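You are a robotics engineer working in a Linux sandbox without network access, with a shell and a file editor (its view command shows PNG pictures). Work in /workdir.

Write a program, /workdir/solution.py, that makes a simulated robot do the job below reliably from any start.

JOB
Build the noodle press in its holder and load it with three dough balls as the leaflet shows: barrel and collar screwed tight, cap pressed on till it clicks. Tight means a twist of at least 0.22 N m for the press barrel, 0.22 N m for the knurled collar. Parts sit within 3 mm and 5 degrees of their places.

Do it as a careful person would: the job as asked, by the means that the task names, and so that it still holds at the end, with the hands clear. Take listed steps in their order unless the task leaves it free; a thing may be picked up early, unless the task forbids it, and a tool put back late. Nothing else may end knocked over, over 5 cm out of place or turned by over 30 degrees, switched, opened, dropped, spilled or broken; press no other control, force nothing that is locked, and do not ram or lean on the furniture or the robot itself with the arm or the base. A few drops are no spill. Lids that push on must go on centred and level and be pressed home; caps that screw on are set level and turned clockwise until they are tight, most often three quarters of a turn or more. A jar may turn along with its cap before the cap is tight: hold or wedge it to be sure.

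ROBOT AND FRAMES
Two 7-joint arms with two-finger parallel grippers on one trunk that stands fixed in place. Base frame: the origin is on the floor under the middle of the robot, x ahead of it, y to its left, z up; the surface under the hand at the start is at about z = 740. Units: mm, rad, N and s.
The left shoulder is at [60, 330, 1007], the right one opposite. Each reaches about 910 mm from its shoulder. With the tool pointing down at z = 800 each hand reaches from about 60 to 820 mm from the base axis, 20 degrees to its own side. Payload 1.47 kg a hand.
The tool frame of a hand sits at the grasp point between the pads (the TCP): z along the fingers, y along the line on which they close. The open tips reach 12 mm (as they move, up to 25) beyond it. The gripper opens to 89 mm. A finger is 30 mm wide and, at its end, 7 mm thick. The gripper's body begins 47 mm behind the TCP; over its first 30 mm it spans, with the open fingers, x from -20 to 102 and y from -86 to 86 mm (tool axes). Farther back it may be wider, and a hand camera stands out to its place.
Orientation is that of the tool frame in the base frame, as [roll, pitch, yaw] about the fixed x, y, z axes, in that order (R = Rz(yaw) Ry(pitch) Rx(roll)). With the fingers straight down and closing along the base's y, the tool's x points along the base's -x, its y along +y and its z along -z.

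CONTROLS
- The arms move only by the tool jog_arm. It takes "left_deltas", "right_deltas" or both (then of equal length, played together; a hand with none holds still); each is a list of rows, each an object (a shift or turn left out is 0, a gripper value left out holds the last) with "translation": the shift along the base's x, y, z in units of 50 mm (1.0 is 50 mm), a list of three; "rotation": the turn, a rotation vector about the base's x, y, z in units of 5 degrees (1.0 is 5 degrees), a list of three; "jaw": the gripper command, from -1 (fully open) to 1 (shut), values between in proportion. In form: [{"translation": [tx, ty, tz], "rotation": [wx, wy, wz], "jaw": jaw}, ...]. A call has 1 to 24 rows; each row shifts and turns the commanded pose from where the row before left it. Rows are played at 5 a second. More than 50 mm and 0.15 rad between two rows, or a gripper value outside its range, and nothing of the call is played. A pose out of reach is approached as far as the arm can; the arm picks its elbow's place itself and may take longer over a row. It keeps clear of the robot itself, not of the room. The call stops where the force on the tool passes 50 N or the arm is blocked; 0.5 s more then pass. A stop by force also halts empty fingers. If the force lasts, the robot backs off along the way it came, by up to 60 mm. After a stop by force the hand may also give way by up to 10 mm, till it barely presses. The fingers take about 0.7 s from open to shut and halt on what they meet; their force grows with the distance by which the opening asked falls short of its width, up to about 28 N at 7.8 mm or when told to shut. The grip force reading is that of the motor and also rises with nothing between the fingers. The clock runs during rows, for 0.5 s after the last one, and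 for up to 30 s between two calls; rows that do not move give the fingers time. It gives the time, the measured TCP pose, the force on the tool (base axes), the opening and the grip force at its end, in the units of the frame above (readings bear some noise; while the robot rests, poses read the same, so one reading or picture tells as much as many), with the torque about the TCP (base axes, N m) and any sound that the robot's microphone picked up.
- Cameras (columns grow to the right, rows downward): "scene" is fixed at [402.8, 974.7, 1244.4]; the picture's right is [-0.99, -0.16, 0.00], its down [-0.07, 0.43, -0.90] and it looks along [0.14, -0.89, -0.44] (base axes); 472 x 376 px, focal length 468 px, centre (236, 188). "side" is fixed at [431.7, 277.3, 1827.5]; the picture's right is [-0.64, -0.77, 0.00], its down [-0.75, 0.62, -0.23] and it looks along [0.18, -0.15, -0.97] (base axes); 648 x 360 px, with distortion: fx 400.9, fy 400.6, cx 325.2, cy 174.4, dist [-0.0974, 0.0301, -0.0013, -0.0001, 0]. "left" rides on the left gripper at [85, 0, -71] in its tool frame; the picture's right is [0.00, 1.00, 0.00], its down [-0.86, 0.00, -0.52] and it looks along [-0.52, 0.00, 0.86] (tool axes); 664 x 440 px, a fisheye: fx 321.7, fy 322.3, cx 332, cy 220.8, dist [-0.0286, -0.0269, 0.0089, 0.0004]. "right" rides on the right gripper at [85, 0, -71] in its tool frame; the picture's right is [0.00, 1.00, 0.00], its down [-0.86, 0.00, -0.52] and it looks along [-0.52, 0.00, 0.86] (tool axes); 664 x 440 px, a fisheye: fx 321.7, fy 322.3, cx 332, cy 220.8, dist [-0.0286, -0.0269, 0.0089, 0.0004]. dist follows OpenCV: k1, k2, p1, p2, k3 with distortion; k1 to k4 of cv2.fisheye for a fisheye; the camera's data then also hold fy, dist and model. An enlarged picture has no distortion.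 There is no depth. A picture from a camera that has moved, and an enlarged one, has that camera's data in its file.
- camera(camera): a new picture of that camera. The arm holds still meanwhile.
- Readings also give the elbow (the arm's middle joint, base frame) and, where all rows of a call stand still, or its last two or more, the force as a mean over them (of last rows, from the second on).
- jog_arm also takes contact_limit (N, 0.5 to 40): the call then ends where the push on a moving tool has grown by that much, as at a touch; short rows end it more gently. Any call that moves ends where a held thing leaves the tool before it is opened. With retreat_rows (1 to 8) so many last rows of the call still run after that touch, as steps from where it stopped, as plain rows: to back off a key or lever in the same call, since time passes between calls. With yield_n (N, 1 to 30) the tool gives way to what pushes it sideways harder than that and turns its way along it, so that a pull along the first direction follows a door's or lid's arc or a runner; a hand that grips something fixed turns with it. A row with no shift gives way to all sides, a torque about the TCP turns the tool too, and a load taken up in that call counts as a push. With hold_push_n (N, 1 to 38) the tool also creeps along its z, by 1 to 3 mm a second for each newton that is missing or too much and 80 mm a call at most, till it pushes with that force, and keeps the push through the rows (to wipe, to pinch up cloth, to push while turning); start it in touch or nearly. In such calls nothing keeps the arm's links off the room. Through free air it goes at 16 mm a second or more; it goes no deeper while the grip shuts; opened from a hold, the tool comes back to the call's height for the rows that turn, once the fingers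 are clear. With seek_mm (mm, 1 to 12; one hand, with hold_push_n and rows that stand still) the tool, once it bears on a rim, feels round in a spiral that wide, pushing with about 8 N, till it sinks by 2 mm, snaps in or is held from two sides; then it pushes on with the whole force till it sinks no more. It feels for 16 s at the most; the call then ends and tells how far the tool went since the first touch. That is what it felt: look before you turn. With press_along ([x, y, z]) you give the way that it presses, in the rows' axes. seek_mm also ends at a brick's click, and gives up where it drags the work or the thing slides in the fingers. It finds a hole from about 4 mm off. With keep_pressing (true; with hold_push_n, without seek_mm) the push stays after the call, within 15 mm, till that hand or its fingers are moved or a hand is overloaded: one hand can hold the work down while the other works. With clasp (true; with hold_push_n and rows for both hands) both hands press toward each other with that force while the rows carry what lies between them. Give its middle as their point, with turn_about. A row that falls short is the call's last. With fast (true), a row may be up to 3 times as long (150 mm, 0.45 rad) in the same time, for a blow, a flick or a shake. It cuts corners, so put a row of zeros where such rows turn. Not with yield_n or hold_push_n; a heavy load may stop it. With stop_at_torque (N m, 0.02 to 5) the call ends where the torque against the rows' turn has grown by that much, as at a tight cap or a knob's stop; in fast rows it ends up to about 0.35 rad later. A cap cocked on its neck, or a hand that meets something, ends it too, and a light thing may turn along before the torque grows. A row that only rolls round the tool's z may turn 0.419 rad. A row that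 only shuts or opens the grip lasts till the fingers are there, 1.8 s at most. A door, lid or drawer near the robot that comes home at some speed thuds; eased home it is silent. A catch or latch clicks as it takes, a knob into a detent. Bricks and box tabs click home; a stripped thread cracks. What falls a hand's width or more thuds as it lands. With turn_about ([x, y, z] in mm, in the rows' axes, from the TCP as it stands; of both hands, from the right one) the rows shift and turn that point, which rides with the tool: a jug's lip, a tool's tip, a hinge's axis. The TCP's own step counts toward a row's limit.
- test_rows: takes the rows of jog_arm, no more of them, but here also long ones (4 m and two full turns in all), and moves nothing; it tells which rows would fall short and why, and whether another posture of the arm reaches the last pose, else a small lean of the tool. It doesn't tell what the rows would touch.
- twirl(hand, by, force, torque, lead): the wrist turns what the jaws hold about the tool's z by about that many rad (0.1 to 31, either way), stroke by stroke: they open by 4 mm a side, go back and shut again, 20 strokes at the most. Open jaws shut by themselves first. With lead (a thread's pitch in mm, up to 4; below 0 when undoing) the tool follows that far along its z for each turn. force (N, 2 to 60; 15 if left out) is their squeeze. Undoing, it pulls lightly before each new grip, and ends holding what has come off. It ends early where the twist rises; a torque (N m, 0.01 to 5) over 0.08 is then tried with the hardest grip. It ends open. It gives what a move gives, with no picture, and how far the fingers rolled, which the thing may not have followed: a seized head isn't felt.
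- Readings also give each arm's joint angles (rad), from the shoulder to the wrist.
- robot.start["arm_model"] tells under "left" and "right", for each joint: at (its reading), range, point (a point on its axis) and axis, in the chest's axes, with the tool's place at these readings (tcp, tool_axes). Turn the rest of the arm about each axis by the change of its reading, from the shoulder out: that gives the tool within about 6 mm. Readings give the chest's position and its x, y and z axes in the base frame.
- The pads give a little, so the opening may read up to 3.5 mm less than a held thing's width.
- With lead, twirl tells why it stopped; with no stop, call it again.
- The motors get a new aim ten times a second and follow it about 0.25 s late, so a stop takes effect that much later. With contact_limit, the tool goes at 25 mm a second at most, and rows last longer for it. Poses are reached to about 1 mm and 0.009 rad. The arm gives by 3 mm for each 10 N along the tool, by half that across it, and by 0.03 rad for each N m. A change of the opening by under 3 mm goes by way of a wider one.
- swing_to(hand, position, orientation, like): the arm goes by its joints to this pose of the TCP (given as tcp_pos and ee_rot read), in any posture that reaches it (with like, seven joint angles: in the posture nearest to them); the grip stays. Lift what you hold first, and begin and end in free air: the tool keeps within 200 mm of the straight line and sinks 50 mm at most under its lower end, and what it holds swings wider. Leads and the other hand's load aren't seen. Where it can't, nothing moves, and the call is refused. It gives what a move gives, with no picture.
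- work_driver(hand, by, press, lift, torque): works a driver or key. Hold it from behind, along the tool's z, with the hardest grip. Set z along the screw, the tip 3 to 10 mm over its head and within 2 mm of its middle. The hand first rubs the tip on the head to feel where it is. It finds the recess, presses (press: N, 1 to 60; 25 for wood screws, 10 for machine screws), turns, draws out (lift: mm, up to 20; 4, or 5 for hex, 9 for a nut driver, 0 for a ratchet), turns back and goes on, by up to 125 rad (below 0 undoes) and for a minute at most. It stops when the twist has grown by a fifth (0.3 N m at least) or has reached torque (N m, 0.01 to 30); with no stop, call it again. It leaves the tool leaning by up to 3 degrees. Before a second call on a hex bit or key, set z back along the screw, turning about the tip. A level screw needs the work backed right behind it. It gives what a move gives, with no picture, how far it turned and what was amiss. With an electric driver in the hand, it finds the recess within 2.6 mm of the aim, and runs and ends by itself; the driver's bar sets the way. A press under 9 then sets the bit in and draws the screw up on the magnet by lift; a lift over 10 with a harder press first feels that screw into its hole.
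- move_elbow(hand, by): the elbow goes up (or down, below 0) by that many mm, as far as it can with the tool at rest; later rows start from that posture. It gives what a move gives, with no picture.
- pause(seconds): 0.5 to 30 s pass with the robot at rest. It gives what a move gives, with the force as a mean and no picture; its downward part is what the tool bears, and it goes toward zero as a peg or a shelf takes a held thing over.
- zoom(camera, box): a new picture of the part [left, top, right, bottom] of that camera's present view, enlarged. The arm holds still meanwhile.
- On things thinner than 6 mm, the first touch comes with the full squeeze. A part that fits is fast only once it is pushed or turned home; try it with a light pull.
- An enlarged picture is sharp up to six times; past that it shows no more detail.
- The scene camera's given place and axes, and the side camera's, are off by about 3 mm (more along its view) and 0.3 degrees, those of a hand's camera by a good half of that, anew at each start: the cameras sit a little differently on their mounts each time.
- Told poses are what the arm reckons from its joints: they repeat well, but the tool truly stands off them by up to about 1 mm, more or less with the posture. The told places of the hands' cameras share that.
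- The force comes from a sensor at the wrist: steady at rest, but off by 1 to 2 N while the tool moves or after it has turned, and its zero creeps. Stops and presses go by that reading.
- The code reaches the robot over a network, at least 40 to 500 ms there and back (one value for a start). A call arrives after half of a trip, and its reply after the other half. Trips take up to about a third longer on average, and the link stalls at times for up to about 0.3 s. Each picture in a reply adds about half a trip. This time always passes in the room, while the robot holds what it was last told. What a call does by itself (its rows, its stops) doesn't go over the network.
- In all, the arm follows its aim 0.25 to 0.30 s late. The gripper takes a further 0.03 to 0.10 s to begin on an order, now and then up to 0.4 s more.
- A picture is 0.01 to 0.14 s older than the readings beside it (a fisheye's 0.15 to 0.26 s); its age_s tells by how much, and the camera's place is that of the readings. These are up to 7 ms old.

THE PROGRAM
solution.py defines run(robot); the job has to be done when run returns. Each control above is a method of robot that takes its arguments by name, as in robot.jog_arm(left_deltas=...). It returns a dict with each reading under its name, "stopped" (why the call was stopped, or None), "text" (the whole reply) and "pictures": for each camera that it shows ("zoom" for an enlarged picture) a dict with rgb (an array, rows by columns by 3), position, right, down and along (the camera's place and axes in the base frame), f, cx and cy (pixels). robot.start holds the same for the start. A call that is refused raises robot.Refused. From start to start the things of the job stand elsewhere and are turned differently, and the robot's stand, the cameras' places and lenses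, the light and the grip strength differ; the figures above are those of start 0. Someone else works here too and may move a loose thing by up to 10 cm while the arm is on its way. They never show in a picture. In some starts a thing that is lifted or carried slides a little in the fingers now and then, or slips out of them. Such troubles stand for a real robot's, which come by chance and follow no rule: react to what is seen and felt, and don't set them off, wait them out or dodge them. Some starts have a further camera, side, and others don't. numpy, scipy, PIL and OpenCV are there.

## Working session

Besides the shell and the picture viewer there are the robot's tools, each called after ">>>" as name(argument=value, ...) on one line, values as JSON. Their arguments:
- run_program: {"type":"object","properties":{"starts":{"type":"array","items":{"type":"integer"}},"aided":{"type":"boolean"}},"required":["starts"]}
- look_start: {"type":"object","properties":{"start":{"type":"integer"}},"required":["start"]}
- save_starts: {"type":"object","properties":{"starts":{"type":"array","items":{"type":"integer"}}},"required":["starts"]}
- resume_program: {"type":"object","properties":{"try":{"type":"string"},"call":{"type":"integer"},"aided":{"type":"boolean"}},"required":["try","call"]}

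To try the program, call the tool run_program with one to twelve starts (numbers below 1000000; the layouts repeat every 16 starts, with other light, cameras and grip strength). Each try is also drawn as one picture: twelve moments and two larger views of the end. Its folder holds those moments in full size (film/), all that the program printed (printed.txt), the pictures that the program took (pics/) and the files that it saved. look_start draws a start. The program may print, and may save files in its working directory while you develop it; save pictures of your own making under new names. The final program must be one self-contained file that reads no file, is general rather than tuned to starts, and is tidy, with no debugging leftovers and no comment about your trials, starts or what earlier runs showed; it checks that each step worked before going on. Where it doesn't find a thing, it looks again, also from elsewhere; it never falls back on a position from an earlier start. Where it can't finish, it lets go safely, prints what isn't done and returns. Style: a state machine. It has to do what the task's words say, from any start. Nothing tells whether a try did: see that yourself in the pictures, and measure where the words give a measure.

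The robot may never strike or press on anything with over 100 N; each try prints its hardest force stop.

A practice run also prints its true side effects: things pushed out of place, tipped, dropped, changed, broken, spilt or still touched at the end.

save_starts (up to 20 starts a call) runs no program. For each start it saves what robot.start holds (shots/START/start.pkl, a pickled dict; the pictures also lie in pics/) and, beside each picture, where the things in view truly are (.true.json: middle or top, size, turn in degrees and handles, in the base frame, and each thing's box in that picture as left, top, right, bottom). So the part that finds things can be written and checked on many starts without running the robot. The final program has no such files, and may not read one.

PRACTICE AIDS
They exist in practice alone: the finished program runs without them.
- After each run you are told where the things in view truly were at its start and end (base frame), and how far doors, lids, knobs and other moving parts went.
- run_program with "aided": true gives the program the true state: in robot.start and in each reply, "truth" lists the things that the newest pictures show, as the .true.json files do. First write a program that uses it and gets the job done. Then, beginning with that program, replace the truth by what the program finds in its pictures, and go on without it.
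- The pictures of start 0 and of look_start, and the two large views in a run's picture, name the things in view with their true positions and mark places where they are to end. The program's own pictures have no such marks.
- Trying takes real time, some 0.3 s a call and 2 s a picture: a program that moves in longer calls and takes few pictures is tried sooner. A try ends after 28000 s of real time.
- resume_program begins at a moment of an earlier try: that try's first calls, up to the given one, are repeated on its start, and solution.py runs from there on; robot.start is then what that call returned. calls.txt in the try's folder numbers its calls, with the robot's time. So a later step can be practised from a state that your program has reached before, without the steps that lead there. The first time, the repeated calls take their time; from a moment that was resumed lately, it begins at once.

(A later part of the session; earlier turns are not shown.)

>>> run_program(starts=[106,107,108,109,110,111,112,113,114,115])

```text
start 106: the program ran to its end; ended at 1013 s after 450 calls; force stops 0; side effects: none; picture: runs/065_start106/film.png
truly, at the start (base frame, mm): six-sided die ring middle [483.0, 177.0, 757.0], turned 10.0 degrees; seven-hole die middle [543.0, 303.0, 747.0], turned 56.0 degrees; rubber seal middle [624.0, 283.0, 752.0], turned 97.0 degrees; dark handle yoke middle [743.0, 198.0, 749.0], turned -93.0 degrees; stiff dough ball middle [334.0, -218.0, 754.0], turned 97.0 degrees; stiff dough ball middle [531.0, -156.0, 762.0], turned 72.0 degrees; stiff dough ball middle [618.0, -195.0, 754.0], turned 159.0 degrees; plunger peg middle [464.0, -169.0, 792.0], turned -76.0 degrees; pale plunger bar middle [738.0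, -182.0, 748.0], turned 91.0 degrees; press barrel middle [630.0, 140.0, 803.0], turned 39.0 degrees; knurled collar middle [449.0, -19.0, 747.0], turned 144.0 degrees; plunger cap middle [581.0, -104.0, 750.0], turned -66.0 degrees
truly, at the end (base frame, mm): six-sided die ring middle [595.0, 20.0, 771.0], turned -30.0 degrees; seven-hole die middle [596.0, 20.0, 789.0], turned 92.0 degrees; rubber seal middle [596.0, 20.0, 776.0], turned 110.0 degrees; dark handle yoke middle [595.0, 21.0, 880.0], turned -89.0 degrees; stiff dough ball middle [595.0, 24.0, 862.0], turned -122.0 degrees; stiff dough ball middle [595.0, 24.0, 810.0], turned 137.0 degrees; stiff dough ball middle [595.0, 15.0, 836.0], turned 35.0 degrees; plunger peg middle [595.0, 18.0, 928.0], turned -91.0 degrees; pale plunger bar middle [594.0, 16.0, 959.0], turned 90.0 degrees; press barrel middle [595.0, 20.0, 842.0], turned 46.0 degrees; knurled collar middle [595.0, 20.0, 896.0], turned 147.0 degrees; plunger cap middle [594.0, 15.0, 978.0], turned -80.0 degrees; purple lined steaming tray middle [580.0, -495.0, 765.0], turned -96.0 degrees
yoke: it has slid in the fingers
yoke: it has slid in the fingers
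The press is built and loaded.

start 107: the program ran to its end; ended at 1659 s after 592 calls; force stops 0; side effects: none; picture: runs/065_start107/film.png
truly, at the start (base frame, mm): six-sided die ring middle [403.0, 126.0, 757.0], turned -87.0 degrees; seven-hole die middle [520.0, 351.0, 747.0], turned -158.0 degrees; rubber seal middle [611.0, 247.0, 742.0], turned 78.0 degrees; dark handle yoke middle [731.0, 273.0, 749.0], turned -94.0 degrees; stiff dough ball middle [368.0, -20.0, 754.0], turned -63.0 degrees; stiff dough ball middle [608.0, -266.0, 754.0], turned -35.0 degrees; stiff dough ball middle [514.0, -300.0, 754.0], turned 44.0 degrees; plunger peg middle [494.0, 69.0, 792.0], turned -19.0 degrees; pale plunger bar middle [713.0, -83.0, 748.0], turned -94.0 degrees; press barrel middle [428.0, 212.0, 803.0], turned 108.0 degrees; knurled collar middle [621.0, -142.0, 747.0], turned 72.0 degrees; plunger cap middle [628.0, -27.0, 750.0], turned 172.0 degrees; purple lined steaming tray middle [580.0, -445.0, 765.0], turned -96.0 degrees
truly, at the end (base frame, mm): six-sided die ring middle [595.0, 70.0, 771.0], turned -28.0 degrees; seven-hole die middle [594.0, 70.0, 789.0], turned -149.0 degrees; rubber seal middle [595.0, 70.0, 776.0], turned 155.0 degrees; dark handle yoke middle [596.0, 70.0, 880.0], turned -86.0 degrees; stiff dough ball middle [592.0, 74.0, 862.0], turned -39.0 degrees; stiff dough ball middle [591.0, 72.0, 810.0], turned 46.0 degrees; stiff dough ball middle [598.0, 67.0, 836.0], turned 41.0 degrees; plunger peg middle [596.0, 68.0, 928.0], turned 59.0 degrees; pale plunger bar middle [598.0, 67.0, 959.0], turned -88.0 degrees; press barrel middle [595.0, 70.0, 842.0], turned 87.0 degrees; knurled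 collar middle [595.0, 70.0, 896.0], turned 66.0 degrees; plunger cap middle [598.0, 66.0, 978.0], turned 170.0 degrees; purple lined steaming tray middle [580.0, -445.0, 765.0], turned -96.0 degrees
cap: the left arm stopped on its way: stopped in row 9 (left hand): the held thing left the tool; the commanded pose is now the measured one
cap: the fingers met something on the way down
cap: the fingers met something on the way down
cap: the fingers met something on the way down
cap: the right arm stopped on its way: stopped in row 14 (right hand): the held thing left the tool; the commanded pose is now the measured one
The press is built and loaded.

start 108: the program ran to its end; ended at 933 s after 405 calls; force stops 0; side effects: none; picture: runs/065_start108/film.png
truly, at the start (base frame, mm): six-sided die ring middle [430.0, 173.0, 757.0], turned -123.0 degrees; seven-hole die middle [471.0, -15.0, 747.0], turned 89.0 degrees; rubber seal middle [530.0, 147.0, 742.0], turned 113.0 degrees; dark handle yoke middle [717.0, 155.0, 749.0], turned -90.0 degrees; stiff dough ball middle [499.0, -376.0, 754.0], turned 19.0 degrees; stiff dough ball middle [535.0, 70.0, 754.0], turned 171.0 degrees; stiff dough ball middle [479.0, -70.0, 754.0], turned 155.0 degrees; plunger peg middle [587.0, -281.0, 792.0], turned 117.0 degrees; pale plunger bar middle [727.0, -186.0, 748.0], turned 81.0 degrees; press barrel middle [493.0, 302.0, 803.0], turned 124.0 degrees; knurled collar middle [400.0, -211.0, 747.0], turned 12.0 degrees; plunger cap middle [611.0, -213.0, 750.0], turned -168.0 degrees
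truly, at the end (base frame, mm): six-sided die ring middle [595.0, -30.0, 771.0], turned -148.0 degrees; seven-hole die middle [595.0, -30.0, 789.0], turned 93.0 degrees; rubber seal middle [595.0, -30.0, 776.0], turned 83.0 degrees; dark handle yoke middle [595.0, -30.0, 880.0], turned 89.0 degrees; stiff dough ball middle [597.0, -34.0, 836.0], turned 60.0 degrees; stiff dough ball middle [593.0, -26.0, 810.0], turned 141.0 degrees; stiff dough ball middle [593.0, -26.0, 862.0], turned -5.0 degrees; plunger peg middle [596.0, -31.0, 928.0], turned 140.0 degrees; pale plunger bar middle [597.0, -33.0, 959.0], turned 90.0 degrees; press barrel middle [595.0, -30.0, 842.0], turned 70.0 degrees; knurled collar middle [595.0, -30.0, 896.0], turned -66.0 degrees; plunger cap middle [597.0, -34.0, 978.0], turned 1.0 degrees
peg: the right arm stopped on its way: stopped in row 8 (right hand): the held thing left the tool; the commanded pose is now the measured one
The press is built and loaded.

start 109: the program ran to its end; ended at 1025 s after 470 calls; force stops 0; side effects: none; picture: runs/065_start109/film.png
truly, at the start (base frame, mm): six-sided die ring middle [533.0, 371.0, 757.0], turned -23.0 degrees; seven-hole die middle [673.0, 465.0, 747.0], turned 3.0 degrees; rubber seal middle [618.0, 350.0, 749.0], turned 90.0 degrees; dark handle yoke middle [726.0, 266.0, 749.0], turned -89.0 degrees; stiff dough ball middle [382.0, -90.0, 754.0], turned 40.0 degrees; stiff dough ball middle [565.0, -90.0, 754.0], turned 111.0 degrees; stiff dough ball middle [383.0, 2.0, 754.0], turned 149.0 degrees; plunger peg middle [632.0, -151.0, 792.0], turned -6.0 degrees; pale plunger bar middle [734.0, -64.0, 748.0], turned -94.0 degrees; press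 barrel middle [370.0, 77.0, 803.0], turned -63.0 degrees; knurled collar middle [461.0, 153.0, 747.0], turned -65.0 degrees; plunger cap middle [625.0, -42.0, 750.0], turned -97.0 degrees; purple lined steaming tray middle [580.0, -395.0, 765.0], turned -96.0 degrees
truly, at the end (base frame, mm): six-sided die ring middle [595.0, 120.0, 771.0], turned -28.0 degrees; seven-hole die middle [595.0, 120.0, 789.0], turned -88.0 degrees; rubber seal middle [595.0, 120.0, 776.0], turned 168.0 degrees; dark handle yoke middle [595.0, 119.0, 880.0], turned -88.0 degrees; stiff dough ball middle [593.0, 116.0, 836.0], turned -156.0 degrees; stiff dough ball middle [597.0, 124.0, 810.0], turned 140.0 degrees; stiff dough ball middle [597.0, 124.0, 862.0], turned 148.0 degrees; plunger peg middle [593.0, 118.0, 928.0], turned 25.0 degrees; pale plunger bar middle [592.0, 116.0, 959.0], turned -90.0 degrees; press barrel middle [595.0, 120.0, 842.0], turned -69.0 degrees; knurled collar middle [595.0, 120.0, 896.0], turned 57.0 degrees; plunger cap middle [592.0, 116.0, 978.0], turned -8.0 degrees; purple lined steaming tray middle [580.0, -395.0, 765.0], turned -96.0 degrees
yoke: it has slid in the fingers
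collar: the left arm stopped on its way: stopped in row 12 (left hand): the held thing left the tool; the commanded pose is now the measured one
The press is built and loaded.

start 110: the program ran to its end; ended at 971 s after 454 calls; force stops 0; side effects: none; picture: runs/065_start110/film.png
truly, at the start (base frame, mm): six-sided die ring middle [374.0, 114.0, 757.0], turned 1.0 degrees; seven-hole die middle [614.0, 147.0, 747.0], turned 28.0 degrees; rubber seal middle [597.0, 282.0, 742.0], turned 80.0 degrees; dark handle yoke middle [772.0, 180.0, 749.0], turned -95.0 degrees; stiff dough ball middle [719.0, -116.0, 754.0], turned -10.0 degrees; stiff dough ball middle [442.0, -268.0, 754.0], turned -22.0 degrees; stiff dough ball middle [527.0, 14.0, 754.0], turned 31.0 degrees; plunger peg middle [664.0, -251.0, 792.0], turned 61.0 degrees; pale plunger bar middle [818.0, -193.0, 748.0], turned 92.0 degrees; press barrel middle [507.0, 225.0, 803.0], turned -70.0 degrees; knurled collar middle [463.0, -102.0, 747.0], turned -150.0 degrees; plunger cap middle [599.0, -377.0, 750.0], turned -167.0 degrees
truly, at the end (base frame, mm): six-sided die ring middle [645.0, -30.0, 771.0], turned 31.0 degrees; seven-hole die middle [645.0, -30.0, 789.0], turned 91.0 degrees; rubber seal middle [645.0, -29.0, 776.0], turned -22.0 degrees; dark handle yoke middle [645.0, -30.0, 880.0], turned 91.0 degrees; stiff dough ball middle [648.0, -26.0, 810.0], turned 80.0 degrees; stiff dough ball middle [648.0, -26.0, 862.0], turned -25.0 degrees; stiff dough ball middle [642.0, -33.0, 836.0], turned -29.0 degrees; plunger peg middle [644.0, -31.0, 928.0], turned 68.0 degrees; pale plunger bar middle [642.0, -32.0, 959.0], turned 90.0 degrees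; press barrel middle [645.0, -30.0, 842.0], turned -120.0 degrees; knurled collar middle [645.0, -30.0, 896.0], turned 153.0 degrees; plunger cap middle [642.0, -33.0, 978.0], turned -62.0 degrees
barrel: the left arm stopped on its way: stopped in row 9 (left hand): the held thing left the tool; the commanded pose is now the measured one
bar: the right arm stopped on its way: stopped in row 11 (right hand): the held thing left the tool; the commanded pose is now the measured one
The press is built and loaded.

start 111: the program ran to its end; ended at 1147 s after 433 calls; force stops 0; side effects: none; picture: runs/065_start111/film.png
truly, at the start (base frame, mm): six-sided die ring middle [454.0, 160.0, 757.0], turned -7.0 degrees; seven-hole die middle [529.0, 388.0, 747.0], turned 154.0 degrees; rubber seal middle [533.0, 264.0, 742.0], turned 77.0 degrees; dark handle yoke middle [737.0, 193.0, 749.0], turned -90.0 degrees; stiff dough ball middle [498.0, 41.0, 754.0], turned 180.0 degrees; stiff dough ball middle [625.0, -200.0, 754.0], turned 153.0 degrees; stiff dough ball middle [594.0, -147.0, 754.0], turned 11.0 degrees; plunger peg middle [462.0, -134.0, 792.0], turned -19.0 degrees; pale plunger bar middle [743.0, -148.0, 748.0], turned -91.0 degrees; press barrel middle [571.0, 174.0, 803.0], turned -132.0 degrees; knurled collar middle [410.0, 1.0, 747.0], turned 2.0 degrees; plunger cap middle [654.0, -252.0, 750.0], turned 30.0 degrees
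truly, at the end (base frame, mm): six-sided die ring middle [595.0, 20.0, 771.0], turned -29.0 degrees; seven-hole die middle [594.0, 20.0, 789.0], turned 31.0 degrees; rubber seal middle [595.0, 20.0, 776.0], turned 97.0 degrees; dark handle yoke middle [595.0, 21.0, 880.0], turned -88.0 degrees; stiff dough ball middle [595.0, 15.0, 836.0], turned 136.0 degrees; stiff dough ball middle [593.0, 25.0, 862.0], turned 75.0 degrees; stiff dough ball middle [595.0, 25.0, 810.0], turned 102.0 degrees; plunger peg middle [596.0, 18.0, 928.0], turned 6.0 degrees; pale plunger bar middle [597.0, 16.0, 959.0], turned -90.0 degrees; press barrel middle [595.0, 20.0, 842.0], turned -155.0 degrees; knurled collar middle [595.0, 20.0, 896.0], turned -22.0 degrees; plunger cap middle [597.0, 16.0, 977.0], turned 139.0 degrees; purple lined steaming tray middle [580.0, -495.0, 765.0], turned -96.0 degrees
seal: the left arm stopped on its way: stopped in row 10 (left hand): the held thing left the tool; the commanded pose is now the measured one
The press is built and loaded.

start 112: the program ran to its end; ended at 1141 s after 434 calls; force stops 0; side effects: none; picture: runs/065_start112/film.png
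truly, at the start (base frame, mm): six-sided die ring middle [510.0, 435.0, 757.0], turned 161.0 degrees; seven-hole die middle [494.0, 349.0, 747.0], turned -22.0 degrees; rubber seal middle [610.0, 256.0, 742.0], turned 73.0 degrees; dark handle yoke middle [779.0, 342.0, 749.0], turned -95.0 degrees; stiff dough ball middle [498.0, 205.0, 754.0], turned 47.0 degrees; stiff dough ball middle [658.0, -8.0, 754.0], turned -22.0 degrees; stiff dough ball middle [624.0, -241.0, 754.0], turned 53.0 degrees; plunger peg middle [581.0, 16.0, 792.0], turned 62.0 degrees; pale plunger bar middle [764.0, -105.0, 748.0], turned -93.0 degrees; press barrel middle [512.0, 76.0, 803.0], turned 90.0 degrees; knurled collar middle [675.0, -115.0, 747.0], turned -86.0 degrees; plunger cap middle [466.0, -20.0, 750.0], turned -102.0 degrees
truly, at the end (base frame, mm): six-sided die ring middle [645.0, 120.0, 771.0], turned 148.0 degrees; seven-hole die middle [645.0, 120.0, 789.0], turned 29.0 degrees; rubber seal middle [644.0, 120.0, 776.0], turned 145.0 degrees; dark handle yoke middle [645.0, 120.0, 880.0], turned -90.0 degrees; stiff dough ball middle [646.0, 125.0, 836.0], turned -130.0 degrees; stiff dough ball middle [644.0, 116.0, 810.0], turned -11.0 degrees; stiff dough ball middle [644.0, 116.0, 862.0], turned -48.0 degrees; plunger peg middle [646.0, 122.0, 928.0], turned 151.0 degrees; pale plunger bar middle [646.0, 124.0, 959.0], turned -90.0 degrees; press barrel middle [645.0, 120.0, 842.0], turned 169.0 degrees; knurled collar middle [645.0, 120.0, 896.0], turned 54.0 degrees; plunger cap middle [647.0, 125.0, 978.0], turned -86.0 degrees
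The press is built and loaded.

start 113: the program ran to its end; ended at 1245 s after 574 calls; force stops 0; side effects: np barrel on the floor; picture: runs/065_start113/film.png
truly, at the start (base frame, mm): six-sided die ring middle [535.0, 164.0, 757.0], turned -76.0 degrees; seven-hole die middle [395.0, 282.0, 747.0], turned -122.0 degrees; rubber seal middle [551.0, 291.0, 742.0], turned 99.0 degrees; dark handle yoke middle [731.0, 168.0, 749.0], turned -95.0 degrees; stiff dough ball middle [508.0, 2.0, 754.0], turned 19.0 degrees; stiff dough ball middle [574.0, -108.0, 754.0], turned -49.0 degrees; stiff dough ball middle [600.0, -236.0, 754.0], turned 168.0 degrees; plunger peg middle [460.0, -71.0, 792.0], turned -15.0 degrees; pale plunger bar middle [715.0, -173.0, 748.0], turned -91.0 degrees; press barrel middle [409.0, 52.0, 803.0], turned -15.0 degrees; knurled collar middle [415.0, -150.0, 747.0], turned 91.0 degrees; plunger cap middle [590.0, -316.0, 750.0], turned 12.0 degrees
truly, at the end (base frame, mm): six-sided die ring middle [596.0, 20.0, 771.0], turned -90.0 degrees; seven-hole die middle [596.0, 20.0, 789.0], turned 148.0 degrees; rubber seal middle [595.0, 20.0, 776.0], turned 64.0 degrees; dark handle yoke middle [731.0, 168.0, 749.0], turned -95.0 degrees; stiff dough ball middle [508.0, 2.0, 754.0], turned 19.0 degrees; stiff dough ball middle [574.0, -108.0, 754.0], turned -49.0 degrees; stiff dough ball middle [600.0, -236.0, 754.0], turned 168.0 degrees; plunger peg middle [460.0, -71.0, 792.0], turned -15.0 degrees; pale plunger bar middle [715.0, -173.0, 748.0], turned -91.0 degrees; press barrel middle [477.0, 844.0, 28.0], turned 128.0 degrees; knurled collar middle [415.0, -150.0, 747.0], turned 91.0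 degrees; plunger cap middle [590.0, -316.0, 750.0], turned 12.0 degrees; purple lined steaming tray middle [580.0, -495.0, 765.0], turned -96.0 degrees
die: it is not properly between the fingers, which are 31 mm apart
seal: the left arm stopped on its way: stopped in row 8 (left hand): the held thing left the tool; the commanded pose is now the measured one
barrel: it is not properly between the fingers, which are 47 mm apart
barrel: the right arm stopped on its way: stopped in row 9 (right hand): the held thing left the tool; the commanded pose is now the measured one
barrel: it is not seen in its place
barrel: it is not seen in its place
barrel: it is not seen in its place
barrel: it is not seen in its place
barrel: it is not seen in its place
barrel: it is not seen in its place
barrel: it is not seen in its place
barrel: it is not seen in its place
Not done: fitting the barrel, fitting the yoke, fitting the collar, fitting the dough ball 1, fitting the dough ball 2, fitting the dough ball 3, fitting the peg, fitting the bar, fitting the cap.

start 114: the program ran to its end; ended at 897 s after 383 calls; force stops 0; side effects: none; picture: runs/065_start114/film.png
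truly, at the start (base frame, mm): six-sided die ring middle [544.0, 260.0, 757.0], turned -103.0 degrees; seven-hole die middle [564.0, 183.0, 747.0], turned -63.0 degrees; rubber seal middle [588.0, 400.0, 742.0], turned 96.0 degrees; dark handle yoke middle [769.0, 278.0, 749.0], turned -90.0 degrees; stiff dough ball middle [631.0, -96.0, 754.0], turned -165.0 degrees; stiff dough ball middle [465.0, 112.0, 754.0], turned -91.0 degrees; stiff dough ball middle [474.0, 18.0, 754.0], turned 141.0 degrees; plunger peg middle [534.0, 49.0, 792.0], turned -24.0 degrees; pale plunger bar middle [766.0, -65.0, 748.0], turned -98.0 degrees; press barrel middle [498.0, 455.0, 803.0], turned 132.0 degrees; knurled collar middle [400.0, 52.0, 747.0], turned 11.0 degrees; plunger cap middle [393.0, -59.0, 750.0], turned -34.0 degrees
truly, at the end (base frame, mm): six-sided die ring middle [645.0, 120.0, 771.0], turned -29.0 degrees; seven-hole die middle [645.0, 120.0, 789.0], turned -90.0 degrees; rubber seal middle [645.0, 120.0, 776.0], turned 101.0 degrees; dark handle yoke middle [646.0, 120.0, 880.0], turned -92.0 degrees; stiff dough ball middle [642.0, 124.0, 810.0], turned 105.0 degrees; stiff dough ball middle [643.0, 124.0, 862.0], turned 127.0 degrees; stiff dough ball middle [647.0, 116.0, 836.0], turned -141.0 degrees; plunger peg middle [646.0, 119.0, 928.0], turned 95.0 degrees; pale plunger bar middle [647.0, 118.0, 959.0], turned -90.0 degrees; press barrel middle [645.0, 120.0, 842.0], turned 78.0 degrees; knurled collar middle [645.0, 120.0, 896.0], turned 42.0 degrees; plunger cap middle [647.0, 117.0, 978.0], turned -5.0 degrees
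seal: it is not properly between the fingers, which are 49 mm apart
The press is built and loaded.

start 115: the program ran to its end; ended at 976 s after 423 calls; force stops 0; side effects: none; picture: runs/065_start115/film.png
truly, at the start (base frame, mm): six-sided die ring middle [453.0, 12.0, 757.0], turned 1.0 degrees; seven-hole die middle [551.0, 85.0, 747.0], turned -159.0 degrees; rubber seal middle [625.0, 135.0, 752.0], turned 90.0 degrees; dark handle yoke middle [722.0, 86.0, 749.0], turned -96.0 degrees; stiff dough ball middle [635.0, -482.0, 754.0], turned 174.0 degrees; stiff dough ball middle [636.0, -236.0, 754.0], turned 51.0 degrees; stiff dough ball middle [522.0, -201.0, 754.0], turned 50.0 degrees; plunger peg middle [345.0, -316.0, 792.0], turned 71.0 degrees; pale plunger bar middle [718.0, -272.0, 748.0], turned -85.0 degrees; press barrel middle [528.0, 217.0, 803.0], turned -44.0 degrees; knurled collar middle [427.0, -188.0, 747.0], turned -32.0 degrees; plunger cap middle [640.0, -334.0, 750.0], turned -97.0 degrees
truly, at the end (base frame, mm): six-sided die ring middle [595.0, -130.0, 771.0], turned -29.0 degrees; seven-hole die middle [595.0, -130.0, 789.0], turned -149.0 degrees; rubber seal middle [595.0, -129.0, 776.0], turned 76.0 degrees; dark handle yoke middle [595.0, -130.0, 880.0], turned -91.0 degrees; stiff dough ball middle [591.0, -132.0, 862.0], turned -61.0 degrees; stiff dough ball middle [599.0, -127.0, 836.0], turned 30.0 degrees; stiff dough ball middle [591.0, -132.0, 810.0], turned 46.0 degrees; plunger peg middle [597.0, -129.0, 928.0], turned 87.0 degrees; pale plunger bar middle [598.0, -129.0, 959.0], turned -89.0 degrees; press barrel middle [595.0, -130.0, 842.0], turned -98.0 degrees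; knurled collar middle [595.0, -130.0, 896.0], turned 15.0 degrees; plunger cap middle [599.0, -128.0, 978.0], turned 41.0 degrees
The press is built and loaded.
```

View /workdir/runs/065_start113/film.png

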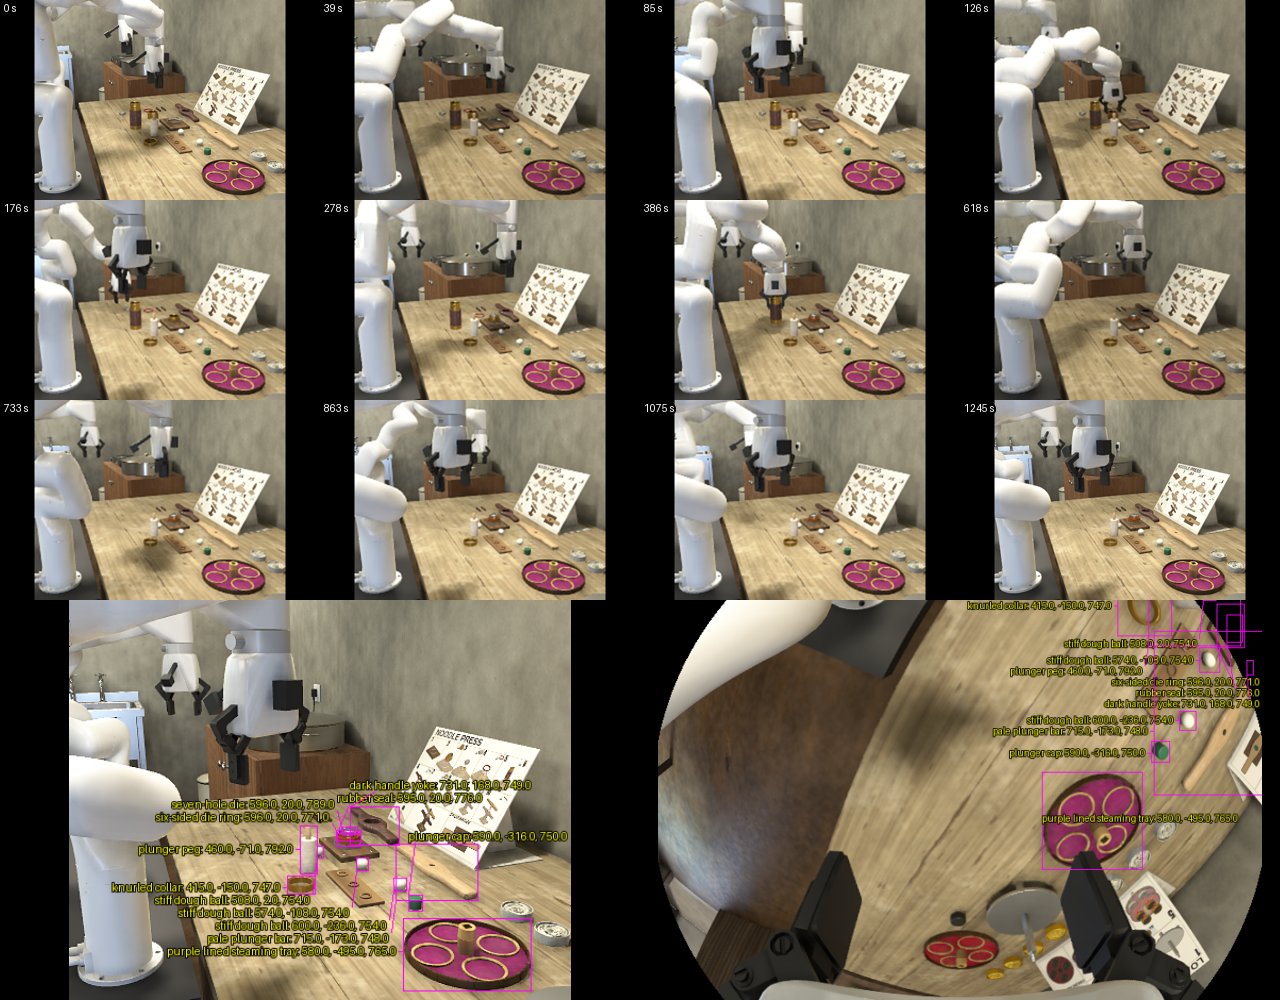

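```bash
cd /workdir; cp solution.py dev/final_065.py; ls runs/065_start113 runs/065_start113/film; grep -n "" runs/065_start113/calls.txt | sed -n 150,300p | cut -c1-220
```

```text
runs/065_start113:
calls.txt
film
film.png
pics
printed.txt
solution.py

runs/065_start113/film:
00_0s.png
01_39s.png
02_85s.png
03_126s.png
04_176s.png
05_278s.png
06_386s.png
07_618s.png
08_733s.png
09_863s.png
10_1075s.png
11_1245s.png
150:150 245.9 s jog_arm
151:151 246.7 s jog_arm
152:152 247.6 s jog_arm
153:153 249.4 s jog_arm
154:154 250.4 s jog_arm
155:155 252.2 s jog_arm
156:156 254.7 s jog_arm
157:157 256.0 s jog_arm
158:158 257.2 s jog_arm
159:159 258.9 s jog_arm
160:160 262.1 s jog_arm
161:161 262.2 s camera
162:162 262.4 s zoom
163:163 263.3 s zoom
164:164 267.1 s jog_arm
165:165 267.2 s camera
166:166 267.4 s zoom
167:167 268.0 s zoom
168:168 268.5 s zoom
169:169 271.3 s jog_arm
170:170 271.4 s camera
171:171 274.3 s jog_arm
172:172 278.3 s jog_arm
173:173 278.4 s camera
174:174 278.6 s zoom
175:175 279.1 s zoom
176:176 279.6 s zoom
177:177 280.3 s zoom
178:178 283.1 s jog_arm
179:179 283.2 s camera
180:180 283.4 s zoom
181:181 287.8 s jog_arm
182:182 288.8 s jog_arm
183:183 293.6 s jog_arm
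184:184 297.1 s swing_to
185:185 301.5 s jog_arm
186:186 301.6 s zoom
187:187 305.0 s jog_arm
188:188 308.4 s jog_arm
189:189 309.4 s jog_arm
190:190 310.3 s jog_arm
191:191 311.1 s jog_arm
192:192 311.9 s jog_arm
193:193 312.8 s jog_arm
194:194 314.0 s jog_arm
195:195 315.1 s jog_arm
196:196 317.1 s jog_arm
197:197 320.1 s jog_arm
198:198 320.2 s zoom
199:199 320.9 s zoom
200:200 324.6 s jog_arm
201:201 325.7 s jog_arm
202:202 326.5 s jog_arm
203:203 327.4 s jog_arm
204:204 328.2 s jog_arm
205:205 332.0 s jog_arm
206:206 333.2 s jog_arm
207:207 334.3 s jog_arm
208:208 335.3 s jog_arm
209:209 335.4 s zoom
210:210 341.7 s jog_arm
211:211 342.9 s jog_arm
212:212 347.6 s jog_arm
213:213 347.7 s zoom
214:214 353.4 s jog_arm
215:215 354.8 s jog_arm
216:216 355.7 s jog_arm
217:217 356.9 s jog_arm
218:218 357.9 s jog_arm
219:219 360.3 s jog_arm
220:220 361.5 s jog_arm
221:221 362.7 s jog_arm
222:222 366.0 s jog_arm
223:223 367.0 s jog_arm
224:224 367.1 s zoom
225:225 370.2 s jog_arm
226:226 371.2 s jog_arm
227:227 371.3 s zoom
228:228 376.9 s jog_arm
229:229 378.4 s jog_arm
230:230 379.2 s jog_arm
231:231 380.1 s jog_arm
232:232 380.9 s jog_arm
233:233 381.7 s jog_arm
234:234 383.2 s jog_arm
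235:235 384.2 s jog_arm
236:236 386.1 s jog_arm
237:237 388.8 s jog_arm
238:238 388.9 s camera
239:239 389.1 s zoom
240:240 389.6 s zoom
241:241 390.1 s zoom
242:242 390.6 s zoom
243:243 391.2 s zoom
244:244 398.2 s jog_arm
245:245 398.3 s camera
246:246 398.5 s zoom
247:247 404.4 s jog_arm
248:248 404.5 s camera
249:249 404.7 s zoom
250:250 411.2 s jog_arm
251:251 416.1 s jog_arm
252:252 416.2 s camera
253:253 416.3 s zoom
254:254 423.0 s jog_arm
255:255 423.1 s camera
256:256 430.1 s jog_arm
257:257 430.2 s camera
258:258 437.2 s jog_arm
259:259 437.3 s camera
260:260 444.2 s jog_arm
261:261 444.3 s camera
262:262 453.7 s jog_arm
263:263 454.8 s jog_arm
264:264 454.9 s camera
265:265 461.8 s jog_arm
266:266 466.7 s jog_arm
267:267 466.8 s camera
268:268 473.6 s jog_arm
269:269 473.7 s camera
270:270 480.3 s jog_arm
271:271 480.4 s camera
272:272 489.2 s jog_arm
273:273 490.3 s jog_arm
274:274 490.4 s camera
275:275 494.9 s jog_arm
276:276 499.9 s jog_arm
277:277 500.0 s zoom
278:278 501.3 s jog_arm
279:279 504.4 s jog_arm
280:280 504.5 s camera
281:281 504.6 s zoom
282:282 505.2 s zoom
283:283 505.7 s zoom
284:284 512.3 s jog_arm
285:285 512.4 s camera
286:286 512.6 s zoom
287:287 513.1 s zoom
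288:288 513.8 s zoom
289:289 519.9 s jog_arm
290:290 520.0 s camera
291:291 520.2 s zoom
292:292 526.5 s jog_arm
293:293 531.3 s jog_arm
294:294 531.4 s camera
295:295 531.6 s zoom
296:296 537.5 s jog_arm
297:297 537.6 s camera
298:298 543.8 s jog_arm
299:299 543.9 s camera
300:300 551.6 s jog_arm
```

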